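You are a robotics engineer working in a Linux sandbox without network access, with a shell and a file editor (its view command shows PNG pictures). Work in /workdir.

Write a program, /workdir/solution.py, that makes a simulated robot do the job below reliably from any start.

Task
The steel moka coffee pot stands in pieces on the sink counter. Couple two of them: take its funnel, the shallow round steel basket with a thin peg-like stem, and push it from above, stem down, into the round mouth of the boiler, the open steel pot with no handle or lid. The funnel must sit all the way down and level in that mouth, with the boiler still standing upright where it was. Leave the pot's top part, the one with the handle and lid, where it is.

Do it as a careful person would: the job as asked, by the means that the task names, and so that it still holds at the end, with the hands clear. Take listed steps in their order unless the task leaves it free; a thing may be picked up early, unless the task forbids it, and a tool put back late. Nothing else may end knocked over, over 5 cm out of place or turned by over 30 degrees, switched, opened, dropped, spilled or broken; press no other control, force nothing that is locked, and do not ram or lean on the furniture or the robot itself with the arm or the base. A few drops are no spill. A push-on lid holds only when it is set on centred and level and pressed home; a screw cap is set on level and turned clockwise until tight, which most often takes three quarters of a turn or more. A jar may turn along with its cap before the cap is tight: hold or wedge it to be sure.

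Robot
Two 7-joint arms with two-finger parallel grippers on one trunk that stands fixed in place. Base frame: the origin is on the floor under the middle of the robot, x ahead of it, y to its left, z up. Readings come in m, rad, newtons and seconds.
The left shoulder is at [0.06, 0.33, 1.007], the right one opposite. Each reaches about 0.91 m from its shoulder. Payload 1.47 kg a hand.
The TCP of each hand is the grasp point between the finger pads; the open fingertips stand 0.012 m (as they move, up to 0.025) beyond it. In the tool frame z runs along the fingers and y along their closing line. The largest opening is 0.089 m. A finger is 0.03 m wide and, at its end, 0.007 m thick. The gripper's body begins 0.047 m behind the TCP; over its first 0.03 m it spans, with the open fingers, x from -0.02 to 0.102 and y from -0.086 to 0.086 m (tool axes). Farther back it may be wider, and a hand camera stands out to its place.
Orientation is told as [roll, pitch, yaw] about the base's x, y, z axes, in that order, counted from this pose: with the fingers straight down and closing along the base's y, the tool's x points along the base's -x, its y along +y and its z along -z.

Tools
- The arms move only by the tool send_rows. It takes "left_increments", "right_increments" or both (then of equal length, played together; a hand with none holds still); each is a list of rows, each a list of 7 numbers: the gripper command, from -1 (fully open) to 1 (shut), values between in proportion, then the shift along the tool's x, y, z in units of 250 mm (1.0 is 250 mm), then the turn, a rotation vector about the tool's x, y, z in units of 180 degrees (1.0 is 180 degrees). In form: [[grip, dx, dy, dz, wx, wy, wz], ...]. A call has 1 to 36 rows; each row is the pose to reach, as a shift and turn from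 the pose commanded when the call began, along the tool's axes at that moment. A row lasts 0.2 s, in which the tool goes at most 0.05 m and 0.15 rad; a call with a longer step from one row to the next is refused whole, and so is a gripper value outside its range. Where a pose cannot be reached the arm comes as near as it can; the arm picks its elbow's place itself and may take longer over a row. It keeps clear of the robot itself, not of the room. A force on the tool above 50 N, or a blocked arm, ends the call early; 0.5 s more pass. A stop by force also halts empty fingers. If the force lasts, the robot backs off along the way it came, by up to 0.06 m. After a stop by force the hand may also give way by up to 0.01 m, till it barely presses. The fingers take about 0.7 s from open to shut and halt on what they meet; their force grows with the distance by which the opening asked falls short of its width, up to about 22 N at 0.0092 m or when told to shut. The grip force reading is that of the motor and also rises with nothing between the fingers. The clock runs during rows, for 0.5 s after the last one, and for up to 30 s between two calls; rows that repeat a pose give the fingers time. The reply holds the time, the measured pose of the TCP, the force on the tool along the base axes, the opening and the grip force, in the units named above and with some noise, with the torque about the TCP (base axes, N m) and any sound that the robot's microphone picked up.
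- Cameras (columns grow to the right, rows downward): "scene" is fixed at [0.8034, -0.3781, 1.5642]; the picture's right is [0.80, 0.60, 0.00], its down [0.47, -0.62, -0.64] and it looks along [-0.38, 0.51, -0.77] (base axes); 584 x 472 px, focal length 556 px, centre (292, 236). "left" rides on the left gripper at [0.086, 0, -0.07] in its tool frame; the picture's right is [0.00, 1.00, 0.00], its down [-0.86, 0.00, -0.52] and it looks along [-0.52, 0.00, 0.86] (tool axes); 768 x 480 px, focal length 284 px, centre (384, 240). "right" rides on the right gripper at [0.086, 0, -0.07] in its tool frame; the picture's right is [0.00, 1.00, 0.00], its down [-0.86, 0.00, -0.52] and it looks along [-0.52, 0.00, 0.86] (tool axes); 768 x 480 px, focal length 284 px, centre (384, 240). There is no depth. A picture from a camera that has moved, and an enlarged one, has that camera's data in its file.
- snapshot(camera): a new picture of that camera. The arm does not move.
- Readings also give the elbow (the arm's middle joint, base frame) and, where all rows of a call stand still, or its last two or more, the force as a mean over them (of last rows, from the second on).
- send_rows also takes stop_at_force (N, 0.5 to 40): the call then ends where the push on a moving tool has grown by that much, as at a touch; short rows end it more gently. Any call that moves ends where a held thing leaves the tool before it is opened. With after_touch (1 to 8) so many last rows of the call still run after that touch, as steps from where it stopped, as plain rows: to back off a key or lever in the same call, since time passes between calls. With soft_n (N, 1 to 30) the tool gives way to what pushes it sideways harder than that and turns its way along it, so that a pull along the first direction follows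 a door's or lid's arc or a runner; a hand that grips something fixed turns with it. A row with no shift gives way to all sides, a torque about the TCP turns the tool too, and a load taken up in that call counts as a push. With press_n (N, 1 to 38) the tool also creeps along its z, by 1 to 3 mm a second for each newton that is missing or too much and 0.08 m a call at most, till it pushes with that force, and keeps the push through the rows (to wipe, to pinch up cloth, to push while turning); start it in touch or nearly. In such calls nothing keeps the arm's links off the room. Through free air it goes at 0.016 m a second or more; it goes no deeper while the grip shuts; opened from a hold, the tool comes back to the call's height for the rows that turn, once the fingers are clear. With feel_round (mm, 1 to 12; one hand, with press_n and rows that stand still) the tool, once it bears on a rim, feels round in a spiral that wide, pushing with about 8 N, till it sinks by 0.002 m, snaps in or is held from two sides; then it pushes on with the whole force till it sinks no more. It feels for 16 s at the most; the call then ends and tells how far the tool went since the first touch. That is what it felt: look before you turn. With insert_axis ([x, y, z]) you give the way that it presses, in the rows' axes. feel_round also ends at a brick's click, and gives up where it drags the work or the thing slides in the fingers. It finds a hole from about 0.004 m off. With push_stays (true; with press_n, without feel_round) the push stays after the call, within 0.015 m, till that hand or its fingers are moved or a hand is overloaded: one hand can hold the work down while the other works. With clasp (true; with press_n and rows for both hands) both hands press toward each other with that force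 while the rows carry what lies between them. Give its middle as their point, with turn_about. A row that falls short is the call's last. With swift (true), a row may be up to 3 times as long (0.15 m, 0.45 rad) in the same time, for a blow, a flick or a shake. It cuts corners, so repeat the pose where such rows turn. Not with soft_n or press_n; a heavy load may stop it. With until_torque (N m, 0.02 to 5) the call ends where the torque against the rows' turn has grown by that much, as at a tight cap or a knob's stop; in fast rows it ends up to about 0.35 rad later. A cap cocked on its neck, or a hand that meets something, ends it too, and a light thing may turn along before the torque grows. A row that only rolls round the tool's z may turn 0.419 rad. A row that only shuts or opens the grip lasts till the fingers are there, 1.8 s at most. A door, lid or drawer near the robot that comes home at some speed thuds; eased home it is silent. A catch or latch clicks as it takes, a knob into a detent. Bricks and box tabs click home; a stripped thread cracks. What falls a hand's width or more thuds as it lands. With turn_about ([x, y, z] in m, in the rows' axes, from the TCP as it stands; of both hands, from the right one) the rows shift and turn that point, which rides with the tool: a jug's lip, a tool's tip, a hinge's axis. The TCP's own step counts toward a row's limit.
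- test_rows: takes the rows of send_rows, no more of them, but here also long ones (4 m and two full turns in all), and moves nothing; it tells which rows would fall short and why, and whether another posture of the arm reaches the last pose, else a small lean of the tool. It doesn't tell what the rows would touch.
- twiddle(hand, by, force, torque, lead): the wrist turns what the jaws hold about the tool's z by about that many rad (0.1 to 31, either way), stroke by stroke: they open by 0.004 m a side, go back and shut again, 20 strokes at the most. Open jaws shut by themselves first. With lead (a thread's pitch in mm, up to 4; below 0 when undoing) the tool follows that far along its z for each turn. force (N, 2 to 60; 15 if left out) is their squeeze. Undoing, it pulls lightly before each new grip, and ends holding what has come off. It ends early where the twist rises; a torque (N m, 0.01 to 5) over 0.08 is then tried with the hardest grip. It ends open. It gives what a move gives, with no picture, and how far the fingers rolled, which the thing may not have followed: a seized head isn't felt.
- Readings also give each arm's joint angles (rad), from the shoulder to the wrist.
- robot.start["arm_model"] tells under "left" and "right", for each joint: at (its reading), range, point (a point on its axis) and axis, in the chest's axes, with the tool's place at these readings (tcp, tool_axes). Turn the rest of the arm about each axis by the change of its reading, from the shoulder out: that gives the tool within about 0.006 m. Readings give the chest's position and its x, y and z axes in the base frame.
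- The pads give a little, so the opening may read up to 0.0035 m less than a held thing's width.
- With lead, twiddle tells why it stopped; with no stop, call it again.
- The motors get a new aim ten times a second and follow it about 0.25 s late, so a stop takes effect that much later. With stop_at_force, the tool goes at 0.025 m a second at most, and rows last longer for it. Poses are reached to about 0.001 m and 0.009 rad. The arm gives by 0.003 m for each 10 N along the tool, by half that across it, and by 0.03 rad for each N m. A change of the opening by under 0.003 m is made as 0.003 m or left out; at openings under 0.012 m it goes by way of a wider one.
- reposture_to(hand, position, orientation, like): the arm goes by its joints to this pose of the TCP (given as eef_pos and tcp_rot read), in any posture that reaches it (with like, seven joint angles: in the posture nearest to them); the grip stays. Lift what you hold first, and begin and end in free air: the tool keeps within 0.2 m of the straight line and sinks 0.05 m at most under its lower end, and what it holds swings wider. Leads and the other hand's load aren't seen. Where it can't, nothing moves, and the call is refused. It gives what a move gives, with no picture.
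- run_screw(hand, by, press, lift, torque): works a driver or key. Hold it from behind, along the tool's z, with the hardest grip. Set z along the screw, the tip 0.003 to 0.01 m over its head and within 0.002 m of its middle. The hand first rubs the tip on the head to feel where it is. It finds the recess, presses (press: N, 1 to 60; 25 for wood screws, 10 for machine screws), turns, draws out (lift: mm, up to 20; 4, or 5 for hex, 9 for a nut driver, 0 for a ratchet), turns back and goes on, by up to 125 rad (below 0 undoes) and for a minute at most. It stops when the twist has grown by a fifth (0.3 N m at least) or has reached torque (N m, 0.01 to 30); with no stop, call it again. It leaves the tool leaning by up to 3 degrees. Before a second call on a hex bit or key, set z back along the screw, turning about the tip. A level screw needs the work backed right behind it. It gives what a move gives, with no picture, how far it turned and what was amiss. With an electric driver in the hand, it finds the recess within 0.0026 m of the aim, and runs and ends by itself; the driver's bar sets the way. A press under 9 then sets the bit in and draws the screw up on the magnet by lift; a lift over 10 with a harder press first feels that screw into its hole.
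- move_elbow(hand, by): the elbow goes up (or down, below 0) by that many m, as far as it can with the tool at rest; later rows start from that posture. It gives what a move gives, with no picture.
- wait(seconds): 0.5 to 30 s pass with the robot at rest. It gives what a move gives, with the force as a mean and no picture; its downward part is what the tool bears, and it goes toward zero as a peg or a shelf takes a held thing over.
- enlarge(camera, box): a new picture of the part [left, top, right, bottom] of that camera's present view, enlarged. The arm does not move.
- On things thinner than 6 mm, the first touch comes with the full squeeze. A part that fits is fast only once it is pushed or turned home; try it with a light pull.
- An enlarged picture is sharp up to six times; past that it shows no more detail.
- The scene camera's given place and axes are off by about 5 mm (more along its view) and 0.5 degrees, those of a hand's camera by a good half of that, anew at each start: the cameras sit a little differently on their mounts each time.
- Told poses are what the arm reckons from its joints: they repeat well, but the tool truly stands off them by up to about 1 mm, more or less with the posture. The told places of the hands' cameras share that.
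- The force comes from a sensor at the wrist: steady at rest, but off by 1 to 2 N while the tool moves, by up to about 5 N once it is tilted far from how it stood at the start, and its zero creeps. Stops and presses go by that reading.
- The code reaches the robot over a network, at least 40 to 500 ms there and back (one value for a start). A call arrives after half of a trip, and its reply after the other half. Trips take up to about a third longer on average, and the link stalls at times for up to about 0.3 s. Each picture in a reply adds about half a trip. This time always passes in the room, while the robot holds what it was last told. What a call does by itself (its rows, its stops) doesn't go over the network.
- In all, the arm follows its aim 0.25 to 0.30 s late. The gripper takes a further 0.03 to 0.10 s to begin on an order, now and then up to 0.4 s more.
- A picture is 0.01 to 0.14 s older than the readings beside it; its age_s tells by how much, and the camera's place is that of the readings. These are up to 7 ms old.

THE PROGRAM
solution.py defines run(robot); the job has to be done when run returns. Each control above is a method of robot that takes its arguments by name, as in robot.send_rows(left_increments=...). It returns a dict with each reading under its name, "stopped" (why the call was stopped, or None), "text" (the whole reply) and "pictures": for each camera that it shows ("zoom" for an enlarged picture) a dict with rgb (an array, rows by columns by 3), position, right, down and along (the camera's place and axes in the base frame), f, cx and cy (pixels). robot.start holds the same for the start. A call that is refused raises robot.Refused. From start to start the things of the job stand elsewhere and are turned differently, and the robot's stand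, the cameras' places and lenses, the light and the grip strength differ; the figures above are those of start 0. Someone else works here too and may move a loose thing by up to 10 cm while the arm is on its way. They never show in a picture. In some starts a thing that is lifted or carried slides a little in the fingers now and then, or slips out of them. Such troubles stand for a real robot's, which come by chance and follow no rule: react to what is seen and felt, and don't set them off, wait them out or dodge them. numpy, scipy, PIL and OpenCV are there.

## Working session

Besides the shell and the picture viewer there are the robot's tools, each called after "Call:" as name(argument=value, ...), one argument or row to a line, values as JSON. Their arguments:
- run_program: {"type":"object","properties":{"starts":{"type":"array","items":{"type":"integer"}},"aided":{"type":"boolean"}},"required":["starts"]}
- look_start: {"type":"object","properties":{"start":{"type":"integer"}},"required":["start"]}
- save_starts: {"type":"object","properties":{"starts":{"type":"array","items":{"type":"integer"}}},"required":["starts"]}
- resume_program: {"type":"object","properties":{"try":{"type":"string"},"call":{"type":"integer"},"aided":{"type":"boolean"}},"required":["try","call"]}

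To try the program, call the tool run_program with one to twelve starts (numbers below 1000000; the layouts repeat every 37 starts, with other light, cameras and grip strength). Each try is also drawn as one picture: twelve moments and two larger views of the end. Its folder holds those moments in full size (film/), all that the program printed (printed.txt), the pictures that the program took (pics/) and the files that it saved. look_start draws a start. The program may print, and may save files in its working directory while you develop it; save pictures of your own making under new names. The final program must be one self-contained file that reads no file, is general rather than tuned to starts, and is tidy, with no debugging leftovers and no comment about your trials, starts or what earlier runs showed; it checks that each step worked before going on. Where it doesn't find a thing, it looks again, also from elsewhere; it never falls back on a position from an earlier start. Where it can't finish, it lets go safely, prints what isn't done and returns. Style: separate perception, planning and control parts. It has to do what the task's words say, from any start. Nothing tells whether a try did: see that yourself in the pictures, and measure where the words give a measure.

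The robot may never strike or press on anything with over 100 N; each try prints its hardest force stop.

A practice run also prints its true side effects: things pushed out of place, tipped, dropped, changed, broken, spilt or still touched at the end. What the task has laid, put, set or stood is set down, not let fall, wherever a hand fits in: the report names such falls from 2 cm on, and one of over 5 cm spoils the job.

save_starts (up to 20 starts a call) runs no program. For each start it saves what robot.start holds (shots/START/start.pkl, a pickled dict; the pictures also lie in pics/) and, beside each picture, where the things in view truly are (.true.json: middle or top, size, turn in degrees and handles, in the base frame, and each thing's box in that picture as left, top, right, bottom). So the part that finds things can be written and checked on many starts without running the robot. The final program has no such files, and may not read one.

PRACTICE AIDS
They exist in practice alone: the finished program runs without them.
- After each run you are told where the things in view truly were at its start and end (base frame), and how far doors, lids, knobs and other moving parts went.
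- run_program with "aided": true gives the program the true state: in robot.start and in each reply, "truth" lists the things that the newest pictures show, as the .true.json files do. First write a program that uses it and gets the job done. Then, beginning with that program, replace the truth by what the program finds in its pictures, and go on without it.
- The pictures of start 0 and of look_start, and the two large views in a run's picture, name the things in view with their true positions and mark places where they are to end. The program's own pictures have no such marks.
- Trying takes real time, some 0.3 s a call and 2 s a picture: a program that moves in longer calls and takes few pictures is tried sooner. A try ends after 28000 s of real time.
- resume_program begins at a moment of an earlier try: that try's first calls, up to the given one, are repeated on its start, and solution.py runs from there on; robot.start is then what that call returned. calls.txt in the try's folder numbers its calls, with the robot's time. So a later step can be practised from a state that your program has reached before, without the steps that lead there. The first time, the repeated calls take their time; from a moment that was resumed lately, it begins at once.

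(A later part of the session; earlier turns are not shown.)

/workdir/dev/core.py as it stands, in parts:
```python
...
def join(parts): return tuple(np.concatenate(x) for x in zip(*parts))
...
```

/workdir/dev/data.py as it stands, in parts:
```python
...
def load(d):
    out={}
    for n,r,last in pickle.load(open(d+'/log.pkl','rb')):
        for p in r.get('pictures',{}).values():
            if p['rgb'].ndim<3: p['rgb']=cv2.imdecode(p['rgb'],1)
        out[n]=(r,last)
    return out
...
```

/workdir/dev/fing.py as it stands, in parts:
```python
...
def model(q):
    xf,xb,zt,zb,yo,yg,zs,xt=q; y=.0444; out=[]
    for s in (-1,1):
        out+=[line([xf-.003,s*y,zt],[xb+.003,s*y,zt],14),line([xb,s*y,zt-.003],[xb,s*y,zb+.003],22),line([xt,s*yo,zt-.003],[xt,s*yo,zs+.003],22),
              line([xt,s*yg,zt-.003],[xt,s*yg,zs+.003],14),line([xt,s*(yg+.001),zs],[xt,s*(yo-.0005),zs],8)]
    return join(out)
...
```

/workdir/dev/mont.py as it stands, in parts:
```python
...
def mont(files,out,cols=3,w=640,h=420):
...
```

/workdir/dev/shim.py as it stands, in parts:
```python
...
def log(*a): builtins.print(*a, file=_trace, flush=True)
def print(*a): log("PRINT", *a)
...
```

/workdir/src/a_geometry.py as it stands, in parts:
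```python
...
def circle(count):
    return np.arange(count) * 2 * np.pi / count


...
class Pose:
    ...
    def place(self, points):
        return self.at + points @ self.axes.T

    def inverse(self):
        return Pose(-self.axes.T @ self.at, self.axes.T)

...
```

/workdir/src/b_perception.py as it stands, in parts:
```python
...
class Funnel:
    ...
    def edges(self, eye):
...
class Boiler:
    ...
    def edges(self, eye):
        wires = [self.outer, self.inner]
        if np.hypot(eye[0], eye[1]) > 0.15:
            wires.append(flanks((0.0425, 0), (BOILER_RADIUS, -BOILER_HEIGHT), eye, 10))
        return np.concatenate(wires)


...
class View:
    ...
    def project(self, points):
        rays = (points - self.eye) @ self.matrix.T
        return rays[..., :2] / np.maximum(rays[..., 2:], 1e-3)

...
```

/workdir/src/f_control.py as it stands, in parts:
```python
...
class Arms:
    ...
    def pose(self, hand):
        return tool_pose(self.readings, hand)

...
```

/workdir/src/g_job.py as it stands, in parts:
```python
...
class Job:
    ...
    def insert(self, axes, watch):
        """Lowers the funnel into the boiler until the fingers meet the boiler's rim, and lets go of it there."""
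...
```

```bash
cd /workdir; cat dev/shim.py dev/x6.py dev/s2.py dev/s1.py dev/fal.py dev/t7.py dev/t8.py; ls runs | tail -8; ls runs/020*
```

```text
# ---- dev shim ----
import pickle, builtins, traceback
np.set_printoptions(suppress=True, precision=4, linewidth=200)
_trace = open('trace.txt', 'w')
def log(*a): builtins.print(*a, file=_trace, flush=True)
def print(*a): log("PRINT", *a)
TRUTH = {}; LOG = []; SAVE = globals().get('SAVE', False)
def _truth(r):
    for x in r.get('truth') or []:
        if 'centre' in x and x['name'] in ('moka funnel', 'moka pot'): TRUTH[x['name'][5]] = x
def _t(k):
    x = TRUTH.get(k)
    return f"{k}{x['centre']} t{x['tilt']}" if x else ''
class Spy:
    def __init__(s, robot): s.r = robot; s.start = robot.start; s.Refused = robot.Refused; s.n = 0; _truth(robot.start)
    def __getattr__(s, name):
        def call(**kw):
            r = getattr(s.r, name)(**kw); _truth(r); s.n += 1
            if name in ('send_rows', 'reposture_to'):
                for h in HANDS:
                    if h + '_increments' in kw or kw.get('hand') == h:
                        log(s.n, f"t={r['clock']:.1f}", h[0], len(kw.get(h + '_increments', [])), np.array(r[h + '_eef_pos']), 'F', r[h + '_force'], 'w', r[h + '_gripper_width'], r[h + '_gripper_force'], _t('f'), _t('p'), (r['stopped'] or '')[:90], 'REACH' if 'out of reach' in r['text'] else '', *[l for l in r['text'].split('\n') if 'sound' in l.lower()][:1])
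            elif SAVE and r.get('pictures'):
                LOG.append((s.n, kw.get('camera'), {k: dict(p, rgb=cv2.imencode('.png', p['rgb'])[1]) for k, p in r['pictures'].items()}, dict(TRUTH)))
            return r
        return call
_track = Eyes.track
def _tr(self, camera, model, guesses, *a, **k):
    s = _track(self, camera, model, guesses, *a, **k); x = TRUTH.get('f' if model is FUNNEL else 'p')
    e = ((s.pose.at - s.pose.z * (.043 if model is FUNNEL else .045) - x['centre']) * 1e3).round(1) if x else ''
    log('   ', self.robot.n, 'see', camera, model.name, round(s.score, 2), s.pose.at, 'tilt', round(np.degrees(angle_between(s.pose.z, UP)), 1), 'err', e)
    return s
Eyes.track = _tr
_choose = Job.choose_plan
def _ch(self, funnel):
    n = self.arms.robot.n; P = _choose(self, funnel); h = P.grasp.held
    log('PLAN', P.hand, 'direct' if P.seat else 'regrasp', 'w', P.grasp.width, 'alpha', int(np.degrees(np.arctan2(h.z[0], -h.z[2]))), 'head', int(np.degrees(np.arctan2(P.pick.axes[0, 1], -P.pick.axes[1, 1]))), 'lean', int(np.degrees(np.arcsin(P.pick.axes[2, 0]))), 'slant', int(np.degrees(np.arcsin(P.pick.axes[2, 1]))), 'tests', self.arms.robot.n - n, 'at', (funnel.at - self.room.sink + [.643, .343, .85]).round(2), _t('f'))
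    return P
Job.choose_plan = _ch
_run = run
def run(robot):
    try: _run(Spy(robot))
    except Exception: log(traceback.format_exc()); raise
    finally:
        log('END', _t('f'), _t('p'))
        if SAVE: pickle.dump(LOG, open('log.pkl', 'wb'))

SAVE = True
_insert = Job.insert
def _drop(self, *a):
    Job.insert = _insert; arms = self.arms; s = arms.robot.start
    rng = np.random.default_rng(int(abs(s["left_eef_pos"][0] * 1e4 + s["right_eef_pos"][2] * 1e6)))
    t = self.tool; at = t.at * [1, 1, 0]
    if self.hand == "left" and rng.random() < 0.35: at = (self.room.sink + [rng.uniform(-.09, .05), rng.uniform(-.14, -.05), 0]) * [1, 1, 0]
    arms.send({self.hand: [t.shifted(at - t.at * [1, 1, 0]), Pose(at + (0.95 + rng.uniform(0.01, .1)) * UP, Rotation.from_rotvec(rng.normal(0, .15, 3)).as_matrix() @ t.axes)]})
    arms.grip(self.hand, OPEN); arms.robot.wait(seconds=2)
    raise Setback("INJECTED DROP")
Job.insert = _drop
import sys,glob,re
for d in sorted(glob.glob(f'runs/{sys.argv[1]}_start*'),key=lambda d:int(d.split('start')[1])):
    L=open(d+'/trace.txt').read().split('\n'); print('==',d[9:],[l.split()[:2] for l in L if ' t=' in l][-1:])
    for l in L:
        if l.startswith(('PLAN','PRINT','END','Traceback')) or 'Error' in l:
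            if 'INJECTED' in l or 'sits all' in l: continue
            print('  ',l[:170])
import sys,glob,re
for d in sorted(glob.glob(f'runs/{sys.argv[1]}_start*'),key=lambda d:int(d.split('start')[1])):
    seq=[];last=None;errs=[];ws=[]
    for l in open(d+'/trace.txt'):
        m=re.search(r'w ([\d.]+) ([\d.]+) f\[(.*?)\] t(\d+)',l)
        if m:
            w=float(m[1]); st='H' if .06<w<.076 else 'S' if w<.01 else 'o'
            if seq or st=='H': seq.append(st+m[4]+('!' if 'left the tool' in l else ''))
            if st=='H': ws.append(w)
    print(d[9:],' '.join(seq[:int(sys.argv[2]) if len(sys.argv)>2 else 14]),'w',ws[:1],ws[-1:])
import sys,time,pickle,glob,re; sys.path.insert(0,'dev')
exec(''.join(open(f).read() for f in sorted(glob.glob('src/[a-e]_*.py'))))
from mont import mont
np.set_printoptions(suppress=True, precision=4, linewidth=200)
def fallen(d):
    T=open(d+'/trace.txt').read(); err={k:np.array(v) for k,v in eval(re.search('ERR (.*)',T)[1]).items()}
    shift=np.array(eval(re.search('SHIFT (.*)',T)[1])); L=pickle.load(open(d+'/log.pkl','rb'))[-4:]
    V=[]
    for n,cam,pics,tr in L:
        p=dict(pics[cam]); p['rgb']=cv2.imdecode(p['rgb'],1); v=View(p,err[cam]); v.rgb=p['rgb']; V.append(v)
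    return dict(name=d[-3:],views=dict(zip(('left','right','scene'),V)),near=V[3],shift=shift,truth=L[-1][3])
exec(open('dev/fal.py').read())
def resting(tilt,yaw,level):
    ax=turn('z',yaw)@turn('y',tilt)
    low=min(h*ax[2,2]-r*np.sin(tilt) for r,h in ((.0345,0),(.0345,-.025),(.0063,-.086)))
    return Pose((level-low)*UP,ax)
def rests(level,n=36): return [resting(0,0,level),resting(np.pi,0,level)]+[resting(np.radians(65),y,level) for y in np.arange(n)*2*np.pi/n]
MODE=sys.argv[1]; G=int(sys.argv[2])
def match(self, model, pose, shifts, turns=None, blur=0):
        points, tangents = (model.edges(pose.inverse().place(self.eye)) @ pose.axes.T).transpose(1, 0, 2)
        run = unit(self.project(pose.at + points + 1e-4 * tangents) - self.project(pose.at + points) + 1e-9)
        wanted = np.column_stack([run[:, 1] ** 2 - run[:, 0] ** 2, -2 * run[:, 0] * run[:, 1]])
        if turns is not None:
            points = points @ Rotation.from_rotvec(turns).as_matrix().transpose(0, 2, 1)
        offsets = (points @ self.matrix.T).astype(np.float32)
        origins = ((pose.at + shifts - self.eye) @ self.matrix.T).astype(np.float32)
        u, v, depth = (origins[:, None, i] + offsets[..., i] for i in range(3))
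        depth = np.maximum(depth, 1e-3)
        found = cv2.remap(self.field(blur), u / depth, v / depth, cv2.INTER_LINEAR)
        n=len(wanted)
        if MODE=='idx': g=np.arange(n)*G//n
        else: g=(np.arctan2(run[:,1],run[:,0])%np.pi/np.pi*G).astype(int)%G
        W=np.eye(G)[g]; W=W/np.maximum(W.sum(0),1)
        s=found.reshape(len(shifts), -1) @ (wanted[:,:,None]*W[:,None]).reshape(-1,G).astype(np.float32)
        return np.sqrt(np.maximum(s,0)).mean(1)**2
View.match=match
for d in sorted(glob.glob('runs/019_*')):
    d=fallen(d); c=np.array(d['truth']['f']['centre']); sink=d['shift']+[.643,.343,.85]
    ins=c[2]<.84; A=area(sink-.14,sink+.14) if ins else area(sink-[.24,.75,0],sink+[.25,.22,0]); R=rests(.714 if ins else .85)
    line=f"{d['name']} {'sink' if ins else 'ctr '} t{d['truth']['f']['tilt']:3d}"
    for V in (d['views'],{'left':d['near']}):
        tot=np.array([sum(ndimage.maximum_filter(score_map(v,FUNNEL,r,*A),9 if k=='scene' else 5) for k,v in V.items()) for r in R])
        dist=np.array([np.hypot(A[0][:,None]-.043*r.z[0]-c[0],A[1]-.043*r.z[1]-c[1]) for r in R])
        line+=f' | {tot[dist<.012].max():.2f}/{tot[dist>.03].max():.2f}'
    print(line,flush=True)
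exec(open('dev/fal.py').read())
def resting(tilt,yaw,level):
    ax=turn('z',yaw)@turn('y',tilt)
    low=min(h*ax[2,2]-r*np.sin(tilt) for r,h in ((.0345,0),(.0345,-.025),(.0063,-.086)))
    return Pose((level-low)*UP,ax)
def rests(level,n=36): return [resting(0,0,level),resting(np.pi,0,level)]+[resting(np.radians(65),y,level) for y in np.arange(n)*2*np.pi/n]
MODE=sys.argv[1]; G=int(sys.argv[2])
def match(self, model, pose, shifts, turns=None, blur=0):
        points, tangents = (model.edges(pose.inverse().place(self.eye)) @ pose.axes.T).transpose(1, 0, 2)
        run = unit(self.project(pose.at + points + 1e-4 * tangents) - self.project(pose.at + points) + 1e-9)
        wanted = np.column_stack([run[:, 1] ** 2 - run[:, 0] ** 2, -2 * run[:, 0] * run[:, 1]])
        if turns is not None:
            points = points @ Rotation.from_rotvec(turns).as_matrix().transpose(0, 2, 1)
        offsets = (points @ self.matrix.T).astype(np.float32)
        origins = ((pose.at + shifts - self.eye) @ self.matrix.T).astype(np.float32)
        u, v, depth = (origins[:, None, i] + offsets[..., i] for i in range(3))
        depth = np.maximum(depth, 1e-3)
        found = cv2.remap(self.field(blur), u / depth, v / depth, cv2.INTER_LINEAR)
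        n=len(wanted)
        if MODE=='idx': g=np.arange(n)*G//n
        else: g=(np.arctan2(run[:,1],run[:,0])%np.pi/np.pi*G).astype(int)%G
        W=np.eye(G)[g]; W=W/np.maximum(W.sum(0),1)
        s=found.reshape(len(shifts), -1) @ (wanted[:,:,None]*W[:,None]).reshape(-1,G).astype(np.float32)
        return np.sqrt(np.maximum(s,0)).mean(1)**2

if MODE!='lin': View.match=match
for d in sorted(glob.glob('runs/019_*')):
    d=fallen(d); c=np.array(d['truth']['f']['centre']); sink=d['shift']+[.643,.343,.85]
    ins=c[2]<.84; A=area(sink-.14,sink+.14) if ins else area(sink-[.24,.75,0],sink+[.25,.22,0]); R=rests(.714 if ins else .85)
    line=f"{d['name']} {'sink' if ins else 'ctr '} t{d['truth']['f']['tilt']:3d}"
    v=d['near']; t=time.time(); C=[]
    for r in R:
        m=score_map(v,FUNNEL,r,*A); pk=np.argwhere(m==ndimage.maximum_filter(m,9)); pk=pk[np.argsort(-m[tuple(pk.T)])[:4]]
        C+=[Sighting(r.shifted(np.array([A[0][i],A[1][j],0])),m[i,j]) for i,j in pk]
    for grain,count in ((.002,80),(.001,30),(.0006,15)):
        C=[polish(v,FUNNEL,s.pose,grain,True,True) for s in best_of(C,count)]
    C=best_of(C,99); e=np.array([np.linalg.norm(s.pose.at-.043*s.pose.z-c) for s in C]); sc=np.array([s.score for s in C])
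    print(line,f'{time.time()-t:.1f}s true {max(sc[e<.015],default=0):.2f} false {max(sc[e>=.015],default=0):.2f} best err {e[0]*1e3:.0f}',flush=True)
019_start122
019_start123
020_start124
020_start125
020_start126
020_start127
020_start128
020_start129
runs/020_start124:
calls.txt
film
film.png
log.pkl
pics
printed.txt
solution.py
trace.txt

runs/020_start125:
calls.txt
film
film.png
log.pkl
pics
printed.txt
solution.py
trace.txt

runs/020_start126:
calls.txt
film
film.png
log.pkl
pics
printed.txt
solution.py
trace.txt

runs/020_start127:
calls.txt
film
film.png
log.pkl
pics
printed.txt
solution.py
trace.txt

runs/020_start128:
calls.txt
film
film.png
log.pkl
pics
printed.txt
solution.py
trace.txt

runs/020_start129:
calls.txt
film
film.png
log.pkl
pics
printed.txt
solution.py
trace.txt
```

```bash
cd /workdir; python dev/s2.py 020 | cut -c1-220
```

```text
== start124 [['305', 't=296.9']]
   PLAN left direct w 0.069 alpha 35 head -15 lean 35 slant 0 tests 1 at [0.68 0.11 0.93] f[0.771, 0.19, 0.893] t0
   PLAN right direct w 0.069 alpha 35 head -76 lean -34 slant 0 tests 1 at [ 0.42 -0.13  0.9 ] f[0.774, 0.38, 0.738] t65
   PRINT Looking again, as the funnel is not where it was expected.
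   PLAN left direct w 0.069 alpha 59 head -79 lean -10 slant 0 tests 1 at [ 0.46 -0.1   0.91] f[0.774, 0.38, 0.738] t65
   PRINT Looking again, as the funnel is not where it was expected.
   PLAN right direct w 0.069 alpha 35 head -179 lean -29 slant 0 tests 1 at [0.43 0.06 0.89] f[0.774, 0.38, 0.738] t65
   PRINT Looking again, as the funnel is not where it was expected.
   PLAN right direct w 0.069 alpha 35 head -179 lean -29 slant 0 tests 1 at [0.43 0.1  0.9 ] f[0.774, 0.38, 0.738] t65
   PRINT Looking again, as the right hand fell short of its aim.
   PLAN right direct w 0.069 alpha 55 head -179 lean -9 slant 0 tests 1 at [0.44 0.07 0.91] f[0.774, 0.38, 0.738] t65
   PRINT Looking again, as the right hand fell short of its aim.
   PLAN right direct w 0.069 alpha 55 head -179 lean -9 slant 0 tests 1 at [0.43 0.07 0.9 ] f[0.774, 0.38, 0.738] t65
   PRINT Looking again, as the right hand fell short of its aim.
   PLAN left direct w 0.069 alpha 35 head -179 lean -29 slant 0 tests 1 at [ 0.42 -0.33  0.88] f[0.774, 0.38, 0.738] t65
   PRINT Looking again, as the funnel is not where it was expected.
   PRINT Not done: the funnel is not seated in the boiler, as several attempts did not get it there.
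   END f[0.774, 0.38, 0.738] t65 p[0.685, -0.073, 0.895] t0
== start125 [['313', 't=360.5']]
   PLAN left direct w 0.069 alpha 35 head -15 lean 35 slant 0 tests 1 at [0.78 0.07 0.94] f[0.637, 0.124, 0.893] t0
   PLAN right direct w 0.069 alpha 35 head 179 lean -29 slant 0 tests 1 at [0.42 0.07 0.89] f[0.677, 0.066, 0.874] t65
   PRINT Looking again, as the funnel is not where it was expected.
   PLAN right direct w 0.069 alpha 55 head 179 lean -9 slant 0 tests 1 at [0.42 0.06 0.89] f[0.677, 0.066, 0.874] t65
   PRINT Looking again, as the funnel is not where it was expected.
   PLAN right direct w 0.069 alpha 45 head 173 lean -17 slant 13 tests 1 at [0.42 0.06 0.89] f[0.677, 0.066, 0.874] t65
   PRINT Looking again, as the funnel is not where it was expected.
   PLAN right direct w 0.069 alpha 25 head 173 lean -37 slant 13 tests 1 at [0.42 0.07 0.89] f[0.677, 0.066, 0.874] t65
   PRINT Looking again, as the funnel is not where it was expected.
   PLAN right direct w 0.069 alpha 45 head -173 lean -17 slant -13 tests 1 at [0.42 0.07 0.89] f[0.677, 0.066, 0.874] t65
   PRINT Looking again, as the funnel is not where it was expected.
   PLAN right direct w 0.069 alpha 25 head -173 lean -37 slant -13 tests 1 at [0.42 0.06 0.89] f[0.677, 0.066, 0.874] t65
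   PRINT Looking again, as the funnel is not where it was expected.
   PLAN right direct w 0.069 alpha 65 head 173 lean 1 slant 13 tests 1 at [0.42 0.06 0.89] f[0.677, 0.066, 0.874] t65
   PRINT Looking again, as the funnel is not where it was expected.
   PRINT Not done: the funnel is not seated in the boiler, as several attempts did not get it there.
   END f[0.677, 0.066, 0.874] t65 p[0.451, -0.138, 0.895] t0
== start126 [['335', 't=363.6']]
   PLAN left direct w 0.069 alpha 35 head -30 lean 35 slant 0 tests 1 at [0.75 0.03 0.94] f[0.739, 0.016, 0.893] t0
   PRINT Looking again, as a move was stopped: stopped in row 6 (left hand): the held thing left the tool; the commanded pose is now the measured one.
   PRINT The free spot was not reached, as the left hand fell short of its aim.
   PLAN left direct w 0.069 alpha 59 head 32 lean 0 slant 26 tests 1 at [0.79 0.11 0.89] f[0.753, 0.068, 0.874] t65
   PLAN right direct w 0.069 alpha 35 head -179 lean -30 slant 0 tests 1 at [0.43 0.07 0.89] f[0.573, 0.303, 0.738] t65
   PRINT Looking again, as the funnel is not where it was expected.
   PLAN left direct w 0.069 alpha 55 head 28 lean -15 slant 0 tests 1 at [0.59 0.27 0.88] f[0.573, 0.303, 0.738] t65
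   PRINT Looking again, as the funnel is not where it was expected.
   PLAN right direct w 0.069 alpha 55 head -179 lean -10 slant 0 tests 1 at [0.43 0.08 0.9 ] f[0.573, 0.303, 0.738] t65
   PRINT Looking again, as the funnel is not where it was expected.
   PLAN right direct w 0.069 alpha 35 head -179 lean -30 slant 0 tests 1 at [0.43 0.11 0.89] f[0.573, 0.303, 0.738] t65
   PRINT Looking again, as the funnel is not where it was expected.
   PLAN right direct w 0.069 alpha 55 head -179 lean -9 slant 0 tests 1 at [0.43 0.12 0.89] f[0.573, 0.303, 0.738] t65
   PRINT Looking again, as the funnel is not where it was expected.
   PLAN left regrasp w 0.069 alpha -70 head 76 lean -5 slant 0 tests 1 at [0.57 0.28 0.76] f[0.573, 0.303, 0.738] t65
   PRINT Looking again, as the left hand fell short of its aim.
   PRINT Not done: the funnel is not seated in the boiler, as several attempts did not get it there.
   END f[0.573, 0.303, 0.738] t65 p[0.579, -0.024, 0.895] t0
== start127 [['255', 't=343.7']]
   PLAN right direct w 0.069 alpha 35 head 29 lean 35 slant 0 tests 1 at [0.55 0.06 0.93] f[0.588, 0.049, 0.893] t0
   PLAN right direct w 0.069 alpha 29 head -90 lean -41 slant 0 tests 1 at [ 0.42 -0.08  0.89] f[0.645, 0.066, 0.874] t65
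   PRINT Looking again, as the funnel is not where it was expected.
   PLAN right direct w 0.069 alpha 35 head 179 lean -30 slant 0 tests 1 at [0.43 0.12 0.88] f[0.645, 0.066, 0.874] t65
   PRINT Looking again, as the funnel is not where it was expected.
   PLAN right direct w 0.069 alpha 35 head 179 lean -30 slant 0 tests 1 at [0.43 0.16 0.89] f[0.645, 0.066, 0.874] t65
   PRINT Looking again, as the funnel is not where it was expected.
   PLAN right direct w 0.069 alpha 35 head 179 lean -30 slant 0 tests 1 at [0.43 0.08 0.89] f[0.645, 0.066, 0.874] t65
   PRINT Looking again, as the funnel is not where it was expected.
   PLAN left direct w 0.069 alpha 45 head 30 lean -18 slant 13 tests 1 at [0.64 0.1  0.89] f[0.645, 0.066, 0.874] t65
   END f[0.604, -0.113, 0.897] t0 p[0.606, -0.112, 0.895] t0
== start128 [['315', 't=302.9']]
   PLAN left direct w 0.069 alpha 35 head -15 lean 35 slant 0 tests 1 at [ 0.68 -0.    0.93] f[0.776, 0.085, 0.893] t0
   PLAN right direct w 0.069 alpha 35 head -75 lean -35 slant 0 tests 1 at [ 0.41 -0.12  0.92] f[0.761, 0.229, 0.9] t166
   PRINT Looking again, as the funnel is not where it was expected.
   PLAN left direct w 0.069 alpha 55 head -75 lean -14 slant 0 tests 1 at [ 0.41 -0.12  0.92] f[0.761, 0.229, 0.9] t166
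   PRINT Looking again, as the funnel is not where it was expected.
   PLAN right direct w 0.069 alpha 35 head -80 lean -37 slant 0 tests 1 at [ 0.43 -0.1   0.89] f[0.761, 0.229, 0.9] t166
   PRINT Looking again, as the funnel is not where it was expected.
   PLAN left direct w 0.069 alpha 45 head -70 lean -23 slant -14 tests 1 at [ 0.41 -0.12  0.91] f[0.761, 0.229, 0.9] t166
   PRINT Looking again, as the funnel is not where it was expected.
   PLAN right direct w 0.069 alpha 25 head -69 lean -42 slant -14 tests 1 at [ 0.41 -0.12  0.91] f[0.761, 0.229, 0.9] t166
   PRINT Looking again, as the funnel is not where it was expected.
   PLAN left direct w 0.069 alpha 65 head -70 lean -4 slant -14 tests 1 at [ 0.41 -0.12  0.91] f[0.761, 0.229, 0.9] t166
   PRINT Looking again, as the funnel is not where it was expected.
   PLAN left direct w 0.069 alpha 55 head 39 lean -15 slant 0 tests 1 at [0.54 0.25 0.92] f[0.761, 0.229, 0.9] t166
   PRINT Looking again, as the funnel is not where it was expected.
   PRINT Not done: the funnel is not seated in the boiler, as several attempts did not get it there.
   END f[0.761, 0.229, 0.9] t166 p[0.683, -0.101, 0.895] t0
== start129 [['316', 't=321.5']]
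   PLAN left direct w 0.069 alpha 35 head -15 lean 35 slant 0 tests 1 at [0.67 0.04 0.94] f[0.766, 0.193, 0.893] t0
   PLAN right direct w 0.069 alpha 35 head -179 lean -29 slant 0 tests 1 at [ 0.43 -0.31  0.9 ] f[0.664, 0.577, 0.742] t73
   PRINT Looking again, as the funnel is not where it was expected.
   PLAN right direct w 0.069 alpha 35 head -179 lean -30 slant 0 tests 1 at [0.44 0.04 0.92] f[0.664, 0.577, 0.742] t73
   PRINT Looking again, as the funnel is not where it was expected.
   PLAN right direct w 0.069 alpha 55 head -179 lean -9 slant 0 tests 1 at [ 0.43 -0.31  0.9 ] f[0.664, 0.577, 0.742] t73
   PRINT Looking again, as the funnel is not where it was expected.
   PLAN left direct w 0.069 alpha 35 head -179 lean -30 slant 0 tests 1 at [0.43 0.14 0.9 ] f[0.664, 0.577, 0.742] t73
   PRINT Looking again, as the funnel is not where it was expected.
   PLAN left direct w 0.069 alpha 35 head -179 lean -30 slant 0 tests 1 at [0.44 0.12 0.92] f[0.664, 0.577, 0.742] t73
   PRINT Looking again, as the funnel is not where it was expected.
   PLAN right direct w 0.069 alpha 35 head -179 lean -29 slant 0 tests 1 at [ 0.43 -0.28  0.9 ] f[0.664, 0.577, 0.742] t73
   PRINT Looking again, as the funnel is not where it was expected.
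   PLAN left direct w 0.069 alpha 35 head -179 lean -29 slant 0 tests 1 at [0.43 0.19 0.9 ] f[0.664, 0.577, 0.742] t73
   PRINT Looking again, as the funnel is not where it was expected.
   PRINT Not done: the funnel is not seated in the boiler, as several attempts did not get it there.
   END f[0.664, 0.577, 0.742] t73 p[0.661, -0.108, 0.895] t0
```

```bash
cd /workdir; cat dev/mont.py; sed -n 1,200p runs/020_start125/trace.txt | cut -c1-200 | sed -n 20,60p; cat dev/x5.py
```

```text
import sys,cv2,numpy as np
def mont(files,out,cols=3,w=640,h=420):
    ims=[]
    for f in files:
        im=cv2.imread(f) if isinstance(f,str) else f
        s=min(w/im.shape[1],h/im.shape[0]); im=cv2.resize(im,None,fx=s,fy=s,interpolation=cv2.INTER_AREA)
        c=np.zeros((h,w,3),np.uint8); c[:im.shape[0],:im.shape[1]]=im[:h,:w]
        if isinstance(f,str): cv2.putText(c,f[-28:],(3,14),0,.45,(0,255,0),1)
        ims.append(c)
    while len(ims)%cols: ims.append(ims[0]*0)
    cv2.imwrite(out,np.vstack([np.hstack(ims[j:j+cols]) for j in range(0,len(ims),cols)]))
if __name__=='__main__':
    mont(sys.argv[3:],sys.argv[1],int(sys.argv[2]))
25 t=29.4 l 12 [0.6362 0.1235 0.9382] F [0.2, -0.2, -0.5] w 0.0889 0.1 f[0.637, 0.124, 0.893] t0 p[0.451, -0.138, 0.895] t0  
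26 t=31.3 l 1 [0.6361 0.1236 0.9381] F [0.1, -0.3, -0.4] w 0.0703 27.4 f[0.637, 0.124, 0.893] t0 p[0.451, -0.138, 0.895] t0  
27 t=33.3 l 6 [0.6353 0.122  1.0582] F [0.7, -0.4, -1.1] w 0.0703 27.6 f[0.636, 0.123, 1.013] t1 p[0.451, -0.138, 0.895] t0  
28 t=34.8 l 4 [0.636  0.1217 0.9832] F [0.2, -0.6, -1.2] w 0.0703 28.1 f[0.646, 0.118, 0.939] t13 p[0.451, -0.138, 0.895] t0  
29 t=36.0 l 1 [0.6361 0.122  0.9824] F [0.7, -0.2, -0.6] w 0.0889 0.1 f[0.613, 0.101, 0.874] t64 p[0.451, -0.138, 0.895] t0  
PRINT Looking again, as INJECTED DROP.
31 t=40.2 l 4 [0.6351 0.1207 1.0591] F [0.3, -0.1, -0.9] w 0.0889 0.1 f[0.678, 0.066, 0.874] t65 p[0.451, -0.138, 0.895] t0  
32 t=41.1 l 1 [0.635  0.1206 1.0601] F [0.3, 0.1, -0.6] w 0.0889 0.1 f[0.677, 0.066, 0.874] t65 p[0.451, -0.138, 0.895] t0  
33 t=44.2 l 8 [0.422  0.2492 1.1811] F [0.7, -0.1, -0.7] w 0.0889 0.1 f[0.677, 0.066, 0.874] t65 p[0.451, -0.138, 0.895] t0  
33 t=44.2 r 8 [ 0.4204 -0.2498  1.1792] F [1.2, -0.3, 0.8] w 0.0889 0.1 f[0.677, 0.066, 0.874] t65 p[0.451, -0.138, 0.895] t0  
    37 see left boiler 0.83 [ 0.4499 -0.1391  0.9407] tilt 0.0 err [-1.1 -1.1  0.7]
    38 see right boiler 1.01 [ 0.45   -0.1381  0.941 ] tilt 0.0 err [-1.  -0.1  1. ]
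    39 see scene boiler 0.8 [ 0.4591 -0.1382  0.9413] tilt 0.0 err [ 8.1 -0.2  1.3]
    40 see left funnel 0.26 [ 0.4564 -0.1622  0.9276] tilt 0.0 err [-220.6 -228.2   10.6]
    41 see right funnel 0.32 [ 0.4482 -0.1474  0.9497] tilt 0.0 err [-228.8 -213.4   32.7]
    42 see scene funnel 0.25 [ 0.4534 -0.1386  0.939 ] tilt 0.0 err [-223.6 -204.6   22. ]
    43 see left funnel 0.23 [0.7613 0.0732 0.9336] tilt 0.0 err [84.3  7.2 16.6]
    44 see right funnel 0.22 [0.7476 0.069  0.9255] tilt 0.0 err [70.6  3.   8.5]
    45 see scene funnel 0.13 [0.7489 0.0689 0.931 ] tilt 0.0 err [71.9  2.9 14. ]
    46 see left funnel 0.18 [0.6594 0.3048 0.9385] tilt 0.0 err [-17.6 238.8  21.5]
    47 see right funnel 0.19 [0.6425 0.297  0.9419] tilt 0.0 err [-34.5 231.   24.9]
    48 see scene funnel 0.14 [0.6599 0.2733 0.9408] tilt 0.0 err [-17.1 207.3  23.8]
    49 see left funnel 0.2 [0.6449 0.3527 0.9435] tilt 0.0 err [-32.1 286.7  26.5]
    50 see right funnel 0.17 [0.6419 0.3637 0.9294] tilt 0.0 err [-35.1 297.7  12.4]
    51 see scene funnel 0.11 [0.6638 0.3778 0.9278] tilt 0.0 err [-13.2 311.8  10.8]
52 t=56.4 l 7 [0.4085 0.0931 1.1099] F [0.7, -0.1, -0.8] w 0.0889 0.0 f[0.677, 0.066, 0.874] t65 p[0.451, -0.138, 0.895] t0  
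52 t=56.4 r 7 [ 0.3592 -0.4997  1.2015] F [1.1, -1.5, 1.2] w 0.0889 0.0 f[0.677, 0.066, 0.874] t65 p[0.451, -0.138, 0.895] t0  
    54 see left funnel 0.84 [0.6862 0.0273 0.8968] tilt 64.1 err [-1.6 -1.5  4. ]
    55 see left funnel 0.9 [0.2731 0.114  0.8899] tilt 64.4 err [-365.2   47.9   -2.7]
    56 see left funnel 0.38 [ 0.6046 -0.0449  0.8832] tilt 65.6 err [-72.4 -71.8  -8.6]
    57 see left funnel 0.32 [ 0.4676 -0.1736  0.8939] tilt 62.3 err [-185.  -268.7   -0.1]
    58 see left funnel 0.55 [0.3108 0.0218 0.9093] tilt 67.7 err [-335.5  -19.    19. ]
PLAN right direct w 0.069 alpha 35 head 179 lean -29 slant 0 tests 1 at [0.42 0.07 0.89] f[0.677, 0.066, 0.874] t65
60 t=66.4 l 11 [0.3598 0.5001 1.2014] F [0.7, -0.5, -0.9] w 0.0889 0.1 f[0.677, 0.066, 0.874] t65 p[0.451, -0.138, 0.895] t0  
60 t=66.4 r 11 [ 0.4498 -0.138   1.0606] F [0.6, -0.6, 0.8] w 0.0889 0.0 f[0.677, 0.066, 0.874] t65 p[0.451, -0.138, 0.895] t0  
    62 see right boiler 0.99 [ 0.4507 -0.1378  0.9412] tilt 0.0 err [-0.3  0.2  1.2]
    64 see left boiler 0.9 [ 0.4496 -0.1391  0.9432] tilt 0.0 err [-1.4 -1.1  3.2]
    66 see scene boiler 0.79 [ 0.4591 -0.138   0.9411] tilt 0.0 err [ 8.1 -0.   1.1]
67 t=74.0 r 22 [0.2724 0.1144 1.0096] F [0.7, 0.0, 0.5] w 0.0889 0.3 f[0.677, 0.066, 0.874] t65 p[0.451, -0.138, 0.895] t0  
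68 t=74.9 r 1 [0.2726 0.1142 1.0107] F [0.6, 0.2, 0.5] w 0.0889 0.0 f[0.677, 0.066, 0.874] t65 p[0.451, -0.138, 0.895] t0  
    69 see right funnel 0.23 [0.2631 0.1208 0.8846] tilt 61.3 err [-376.6   60.4  -10. ]

SAVE = True
def run(robot):
    job = Job(robot); arms = job.arms
    rng = np.random.default_rng(int(abs(robot.start["left_eef_pos"][0] * 1e4 + robot.start["right_eef_pos"][2] * 1e6)))
    arms.move_both({h: [unwinding(h, arms.pose(h), arms.readings[h + "_joint angles"][6])] for h in HANDS})
    funnel = job.survey()
    things = {}
    for r in [robot.snapshot(camera=c) for c in ("left", "right", "scene")]:
        things.update({x["name"]: x for x in r["truth"]})
    ref = {"moka lid": (.65, -.4), "kettle lid": (.784, -.178), "sponge": (.481, -.479), "sink tap": (.803, .36)}
    k = [n for n in ref if n in things][0]; shift = np.array([*(np.array(things[k]["centre"][:2]) - ref[k]), 0])
    log("SHIFT", shift.round(2).tolist())
    job.hand, lean = "left", choose_hand(funnel, funnel)[1]
    lean = max(lean, [l for l in np.arange(BEST_LEAN, 1.3, .05) if spare_reach("left", above("left", funnel.at, .12, l)) > .02][0])
    job.pick(funnel, lean)
    if rng.random() < 0.45: at = np.array([rng.uniform(.55, .72), rng.uniform(.2, .3), 0]) + shift
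    else: at = funnel.at * [1, 1, 0]
    t = job.tool
    arms.send({"left": [Pose(at + (0.95 + rng.uniform(0.01, .1)) * UP, Rotation.from_rotvec(rng.normal(0, .1, 3)).as_matrix() @ t.axes)]})
    arms.grip("left", OPEN); robot.wait(seconds=2)
    arms.move("left", job.tool.at_height(1.08))
    arms.move_both({h: [lookout(h, LOOKOUTS[0])] for h in HANDS})
    for c in ("left", "right", "scene"): r = robot.snapshot(camera=c)
    log("ERR", {k: v.tolist() for k, v in job.eyes.errors.items()})
    f = np.array(TRUTH["f"]["centre"]); log("FALLEN", (f - shift).round(3), TRUTH["f"])
    at = np.array([.645 - .13, .343, .99]) + shift if f[2] < .84 else np.array([f[0] - .1, f[1], 1.03])
    arms.send({"left": [Pose(at, tool_axes(0, BEST_LEAN))]})
    robot.snapshot(camera="left"); log("FALLEN2", TRUTH["f"])
```

```bash
cd /workdir; grep -n -B12 -A6 "held thing left" runs/020_start126/trace.txt | cut -c1-230; echo; tail -22 runs/020_start126/trace.txt | cut -c1-230
```

```text
10-12 t=14.5 l 9 [ 0.5774 -0.0226  1.0581] F [-0.2, 0.2, 0.2] w 0.0887 0.0 f[0.739, 0.016, 0.893] t0 p[0.579, -0.024, 0.895] t0  
11-12 t=14.5 r 9 [ 0.3601 -0.4996  1.2001] F [1.1, -0.2, -0.9] w 0.0887 0.0 f[0.739, 0.016, 0.893] t0 p[0.579, -0.024, 0.895] t0  
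12-    14 see left boiler 1.0 [ 0.5801 -0.0234  0.9391] tilt 0.0 err [ 1.1  0.6 -0.9]
13-    16 see right boiler 0.89 [ 0.5778 -0.0217  0.9373] tilt 0.0 err [-1.2  2.3 -2.7]
14-    18 see scene boiler 0.84 [ 0.5715 -0.0226  0.9403] tilt 0.0 err [-7.5  1.4  0.3]
15-19 t=18.6 l 5 [0.7422 0.0181 1.0585] F [-0.2, -0.2, 0.5] w 0.0887 0.0 f[0.739, 0.016, 0.893] t0 p[0.579, -0.024, 0.895] t0  
16-20 t=20.2 l 1 [0.7412 0.0202 1.0587] F [-0.2, -0.3, 0.1] w 0.0887 0.1 f[0.739, 0.016, 0.893] t0 p[0.579, -0.024, 0.895] t0  
17-    22 see left funnel 0.93 [0.7399 0.0167 0.9364] tilt 0.0 err [0.9 0.7 0.4]
18-23 t=24.5 l 15 [0.7396 0.0168 0.9865] F [0.3, -0.1, 0.3] w 0.0887 0.1 f[0.739, 0.016, 0.893] t0 p[0.579, -0.024, 0.895] t0  
19-    24 see left funnel 0.85 [0.7396 0.0165 0.9366] tilt 0.0 err [0.6 0.5 0.6]
20-25 t=28.0 l 12 [0.7399 0.0165 0.9381] F [0.0, -0.4, 0.3] w 0.0887 0.1 f[0.739, 0.016, 0.893] t0 p[0.579, -0.024, 0.895] t0  
21-26 t=29.8 l 1 [0.7399 0.0165 0.9384] F [0.1, -0.7, 0.3] w 0.0704 27.4 f[0.739, 0.016, 0.893] t1 p[0.579, -0.024, 0.895] t0  
22:27 t=31.9 l 6 [0.7395 0.016  1.0569] F [0.1, -0.6, 0.3] w 0.0187 3.8 f[0.739, 0.018, 0.896] t0 p[0.579, -0.024, 0.895] t0 stopped in row 6 (left hand): the held thing left the tool; the commanded pose is now the  
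23:PRINT Looking again, as a move was stopped: stopped in row 6 (left hand): the held thing left the tool; the commanded pose is now the measured one.
24-28 t=32.8 l 1 [0.7392 0.016  1.06  ] F [0.0, -0.4, 0.1] w 0.0 21.3 f[0.739, 0.019, 0.893] t0 p[0.579, -0.024, 0.895] t0  
25-    31 see right boiler 0.87 [ 0.5777 -0.0218  0.9373] tilt 0.0 err [-1.3  2.2 -2.7]
26-    32 see scene boiler 0.86 [ 0.5717 -0.0233  0.9411] tilt 0.0 err [-7.3  0.7  1.1]
27-34 t=39.6 l 20 [0.6922 0.0453 1.0131] F [0.2, -0.6, 0.2] w 0.0 20.7 f[0.739, 0.019, 0.893] t0 p[0.579, -0.024, 0.895] t0  
28-35 t=43.2 l 19 [0.6968 0.0439 0.95  ] F [-0.1, -0.3, 0.3] w 0.0 20.9 f[0.754, 0.011, 0.893] t18 p[0.579, -0.024, 0.895] t0 stopped in row 15 (left hand): the force on the tool changed by as much as was asked; the  
29-PRINT The free spot was not reached, as the left hand fell short of its aim.

    318 see left funnel 0.43 [0.5435 0.3389 0.7447] tilt 73.1 err [11.6 37.6 -5.7]
    319 see left funnel 0.45 [0.5446 0.3424 0.7857] tilt 74.5 err [-69.7  36.4  36.2]
    320 see left funnel 0.39 [0.5688 0.3107 0.7368] tilt 81.3 err [37.2 -2.  -7.7]
PLAN left regrasp w 0.069 alpha -70 head 76 lean -5 slant 0 tests 1 at [0.57 0.28 0.76] f[0.573, 0.303, 0.738] t65
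322 t=336.8 l 9 [0.6997 0.0436 1.0518] F [-0.6, -0.4, 0.1] w 0.0887 0.1 f[0.573, 0.303, 0.738] t65 p[0.579, -0.024, 0.895] t0  
322 t=336.8 r 9 [ 0.3594 -0.5001  1.2004] F [0.7, -0.2, -0.9] w 0.0887 0.0 f[0.573, 0.303, 0.738] t65 p[0.579, -0.024, 0.895] t0  
323 t=340.4 l 15 [0.5665 0.2773 0.9993] F [-0.8, -0.1, 0.3] w 0.0887 0.1 f[0.573, 0.303, 0.738] t65 p[0.579, -0.024, 0.895] t0  
324 t=346.3 l 26 [0.568  0.2773 0.8715] F [-0.7, -0.2, 0.7] w 0.0887 0.1 f[0.573, 0.303, 0.738] t65 p[0.579, -0.024, 0.895] t0  
    326 see left funnel 0.79 [0.5635 0.2662 0.7572] tilt 64.6 err [-0.2  0.9  0.7]
327 t=350.7 l 16 [0.566  0.2762 0.8021] F [-0.7, -0.5, 0.7] w 0.0887 0.2 f[0.573, 0.303, 0.738] t65 p[0.579, -0.024, 0.895] t0  
    328 see left funnel 0.66 [0.564  0.2665 0.7557] tilt 66.7 err [0.6 1.8 0.7]
329 t=352.9 l 11 [0.5667 0.2775 0.7879] F [0.0, 0.1, 0.6] w 0.0884 0.0 f[0.573, 0.303, 0.738] t65 p[0.579, -0.024, 0.895] t0 stopped in row 6 (left hand): the force on the tool changed by as much as was asked; the c 
330 t=353.7 l 1 [0.5667 0.2773 0.7878] F [-0.6, 0.0, 0.3] w 0.0887 0.2 f[0.573, 0.303, 0.738] t65 p[0.579, -0.024, 0.895] t0  
PRINT Looking again, as the left hand fell short of its aim.
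331 t=356.6 l 11 [0.5661 0.277  1.0004] F [-0.8, -0.2, -0.2] w 0.0887 0.0 f[0.573, 0.303, 0.738] t65 p[0.579, -0.024, 0.895] t0  
332 t=357.4 l 1 [0.5662 0.2771 0.9999] F [-0.9, -0.2, 0.1] w 0.0887 0.0 f[0.573, 0.303, 0.738] t65 p[0.579, -0.024, 0.895] t0  
PRINT Not done: the funnel is not seated in the boiler, as several attempts did not get it there.
333 t=358.9 l 4 [0.5661 0.2776 1.0603] F [-0.7, 0.0, 0.2] w 0.0887 0.0 f[0.573, 0.303, 0.738] t65 p[0.579, -0.024, 0.895] t0  
334 t=359.7 l 1 [0.5661 0.2777 1.06  ] F [-0.6, 0.2, -0.1] w 0.0887 0.1 f[0.573, 0.303, 0.738] t65 p[0.579, -0.024, 0.895] t0  
335 t=363.6 l 16 [0.4202 0.2505 1.1801] F [-0.9, -0.3, -0.1] w 0.0887 0.0 f[0.573, 0.303, 0.738] t65 p[0.579, -0.024, 0.895] t0  
335 t=363.6 r 16 [ 0.4194 -0.2496  1.1796] F [0.4, 0.3, -1.3] w 0.0887 0.0 f[0.573, 0.303, 0.738] t65 p[0.579, -0.024, 0.895] t0  
END f[0.573, 0.303, 0.738] t65 p[0.579, -0.024, 0.895] t0
```

```bash
cd /workdir; cat > dev/fal2.py <<'E'
import sys,time,pickle,glob,re; sys.path.insert(0,'dev')
exec(''.join(open(f).read() for f in sorted(glob.glob('src/[a-e]_*.py'))))
from mont import mont
np.set_printoptions(suppress=True, precision=4, linewidth=200)
def pics(d):
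    out={}
    for n,cam,P,tr in pickle.load(open(d+'/log.pkl','rb')):
        k=list(P)[0] if 'zoom' not in P else 'zoom'; p=dict(P[k if k=='zoom' else cam]); p['rgb']=cv2.imdecode(p['rgb'],1); out[n]=(cam,k=='zoom',p,tr)
    return out
def draw(p,view,model,pose,col=(0,255,0),im=None):
    im=p['rgb'][...,::-1].copy() if im is None else im
    w=model.edges(pose.inverse().place(view.eye))[:,0]
    for u in view.project(pose.place(w)): cv2.circle(im,tuple(np.round(u).astype(int).tolist()),1,col,-1)
    return im
E
cat > dev/v2.py <<'E'
exec(open('dev/fal2.py').read())
P=pics('runs/020_start125'); ims=[P[n][2]['rgb'][...,::-1] for n in (53,54,55)]
P=pics('runs/020_start128'); ns=[n for n in P if 50<n<60]; print([(n,P[n][:2]) for n in ns]); ims+=[P[n][2]['rgb'][...,::-1] for n in ns if not P[n][1]][:1]
mont(ims,'m.png',2,768,480)
E
python dev/v2.py
```

```text
[(51, ('scene', True)), (53, ('left', False)), (54, ('left', True)), (55, ('left', True)), (56, ('left', True)), (57, ('left', True)), (58, ('left', True))]
```

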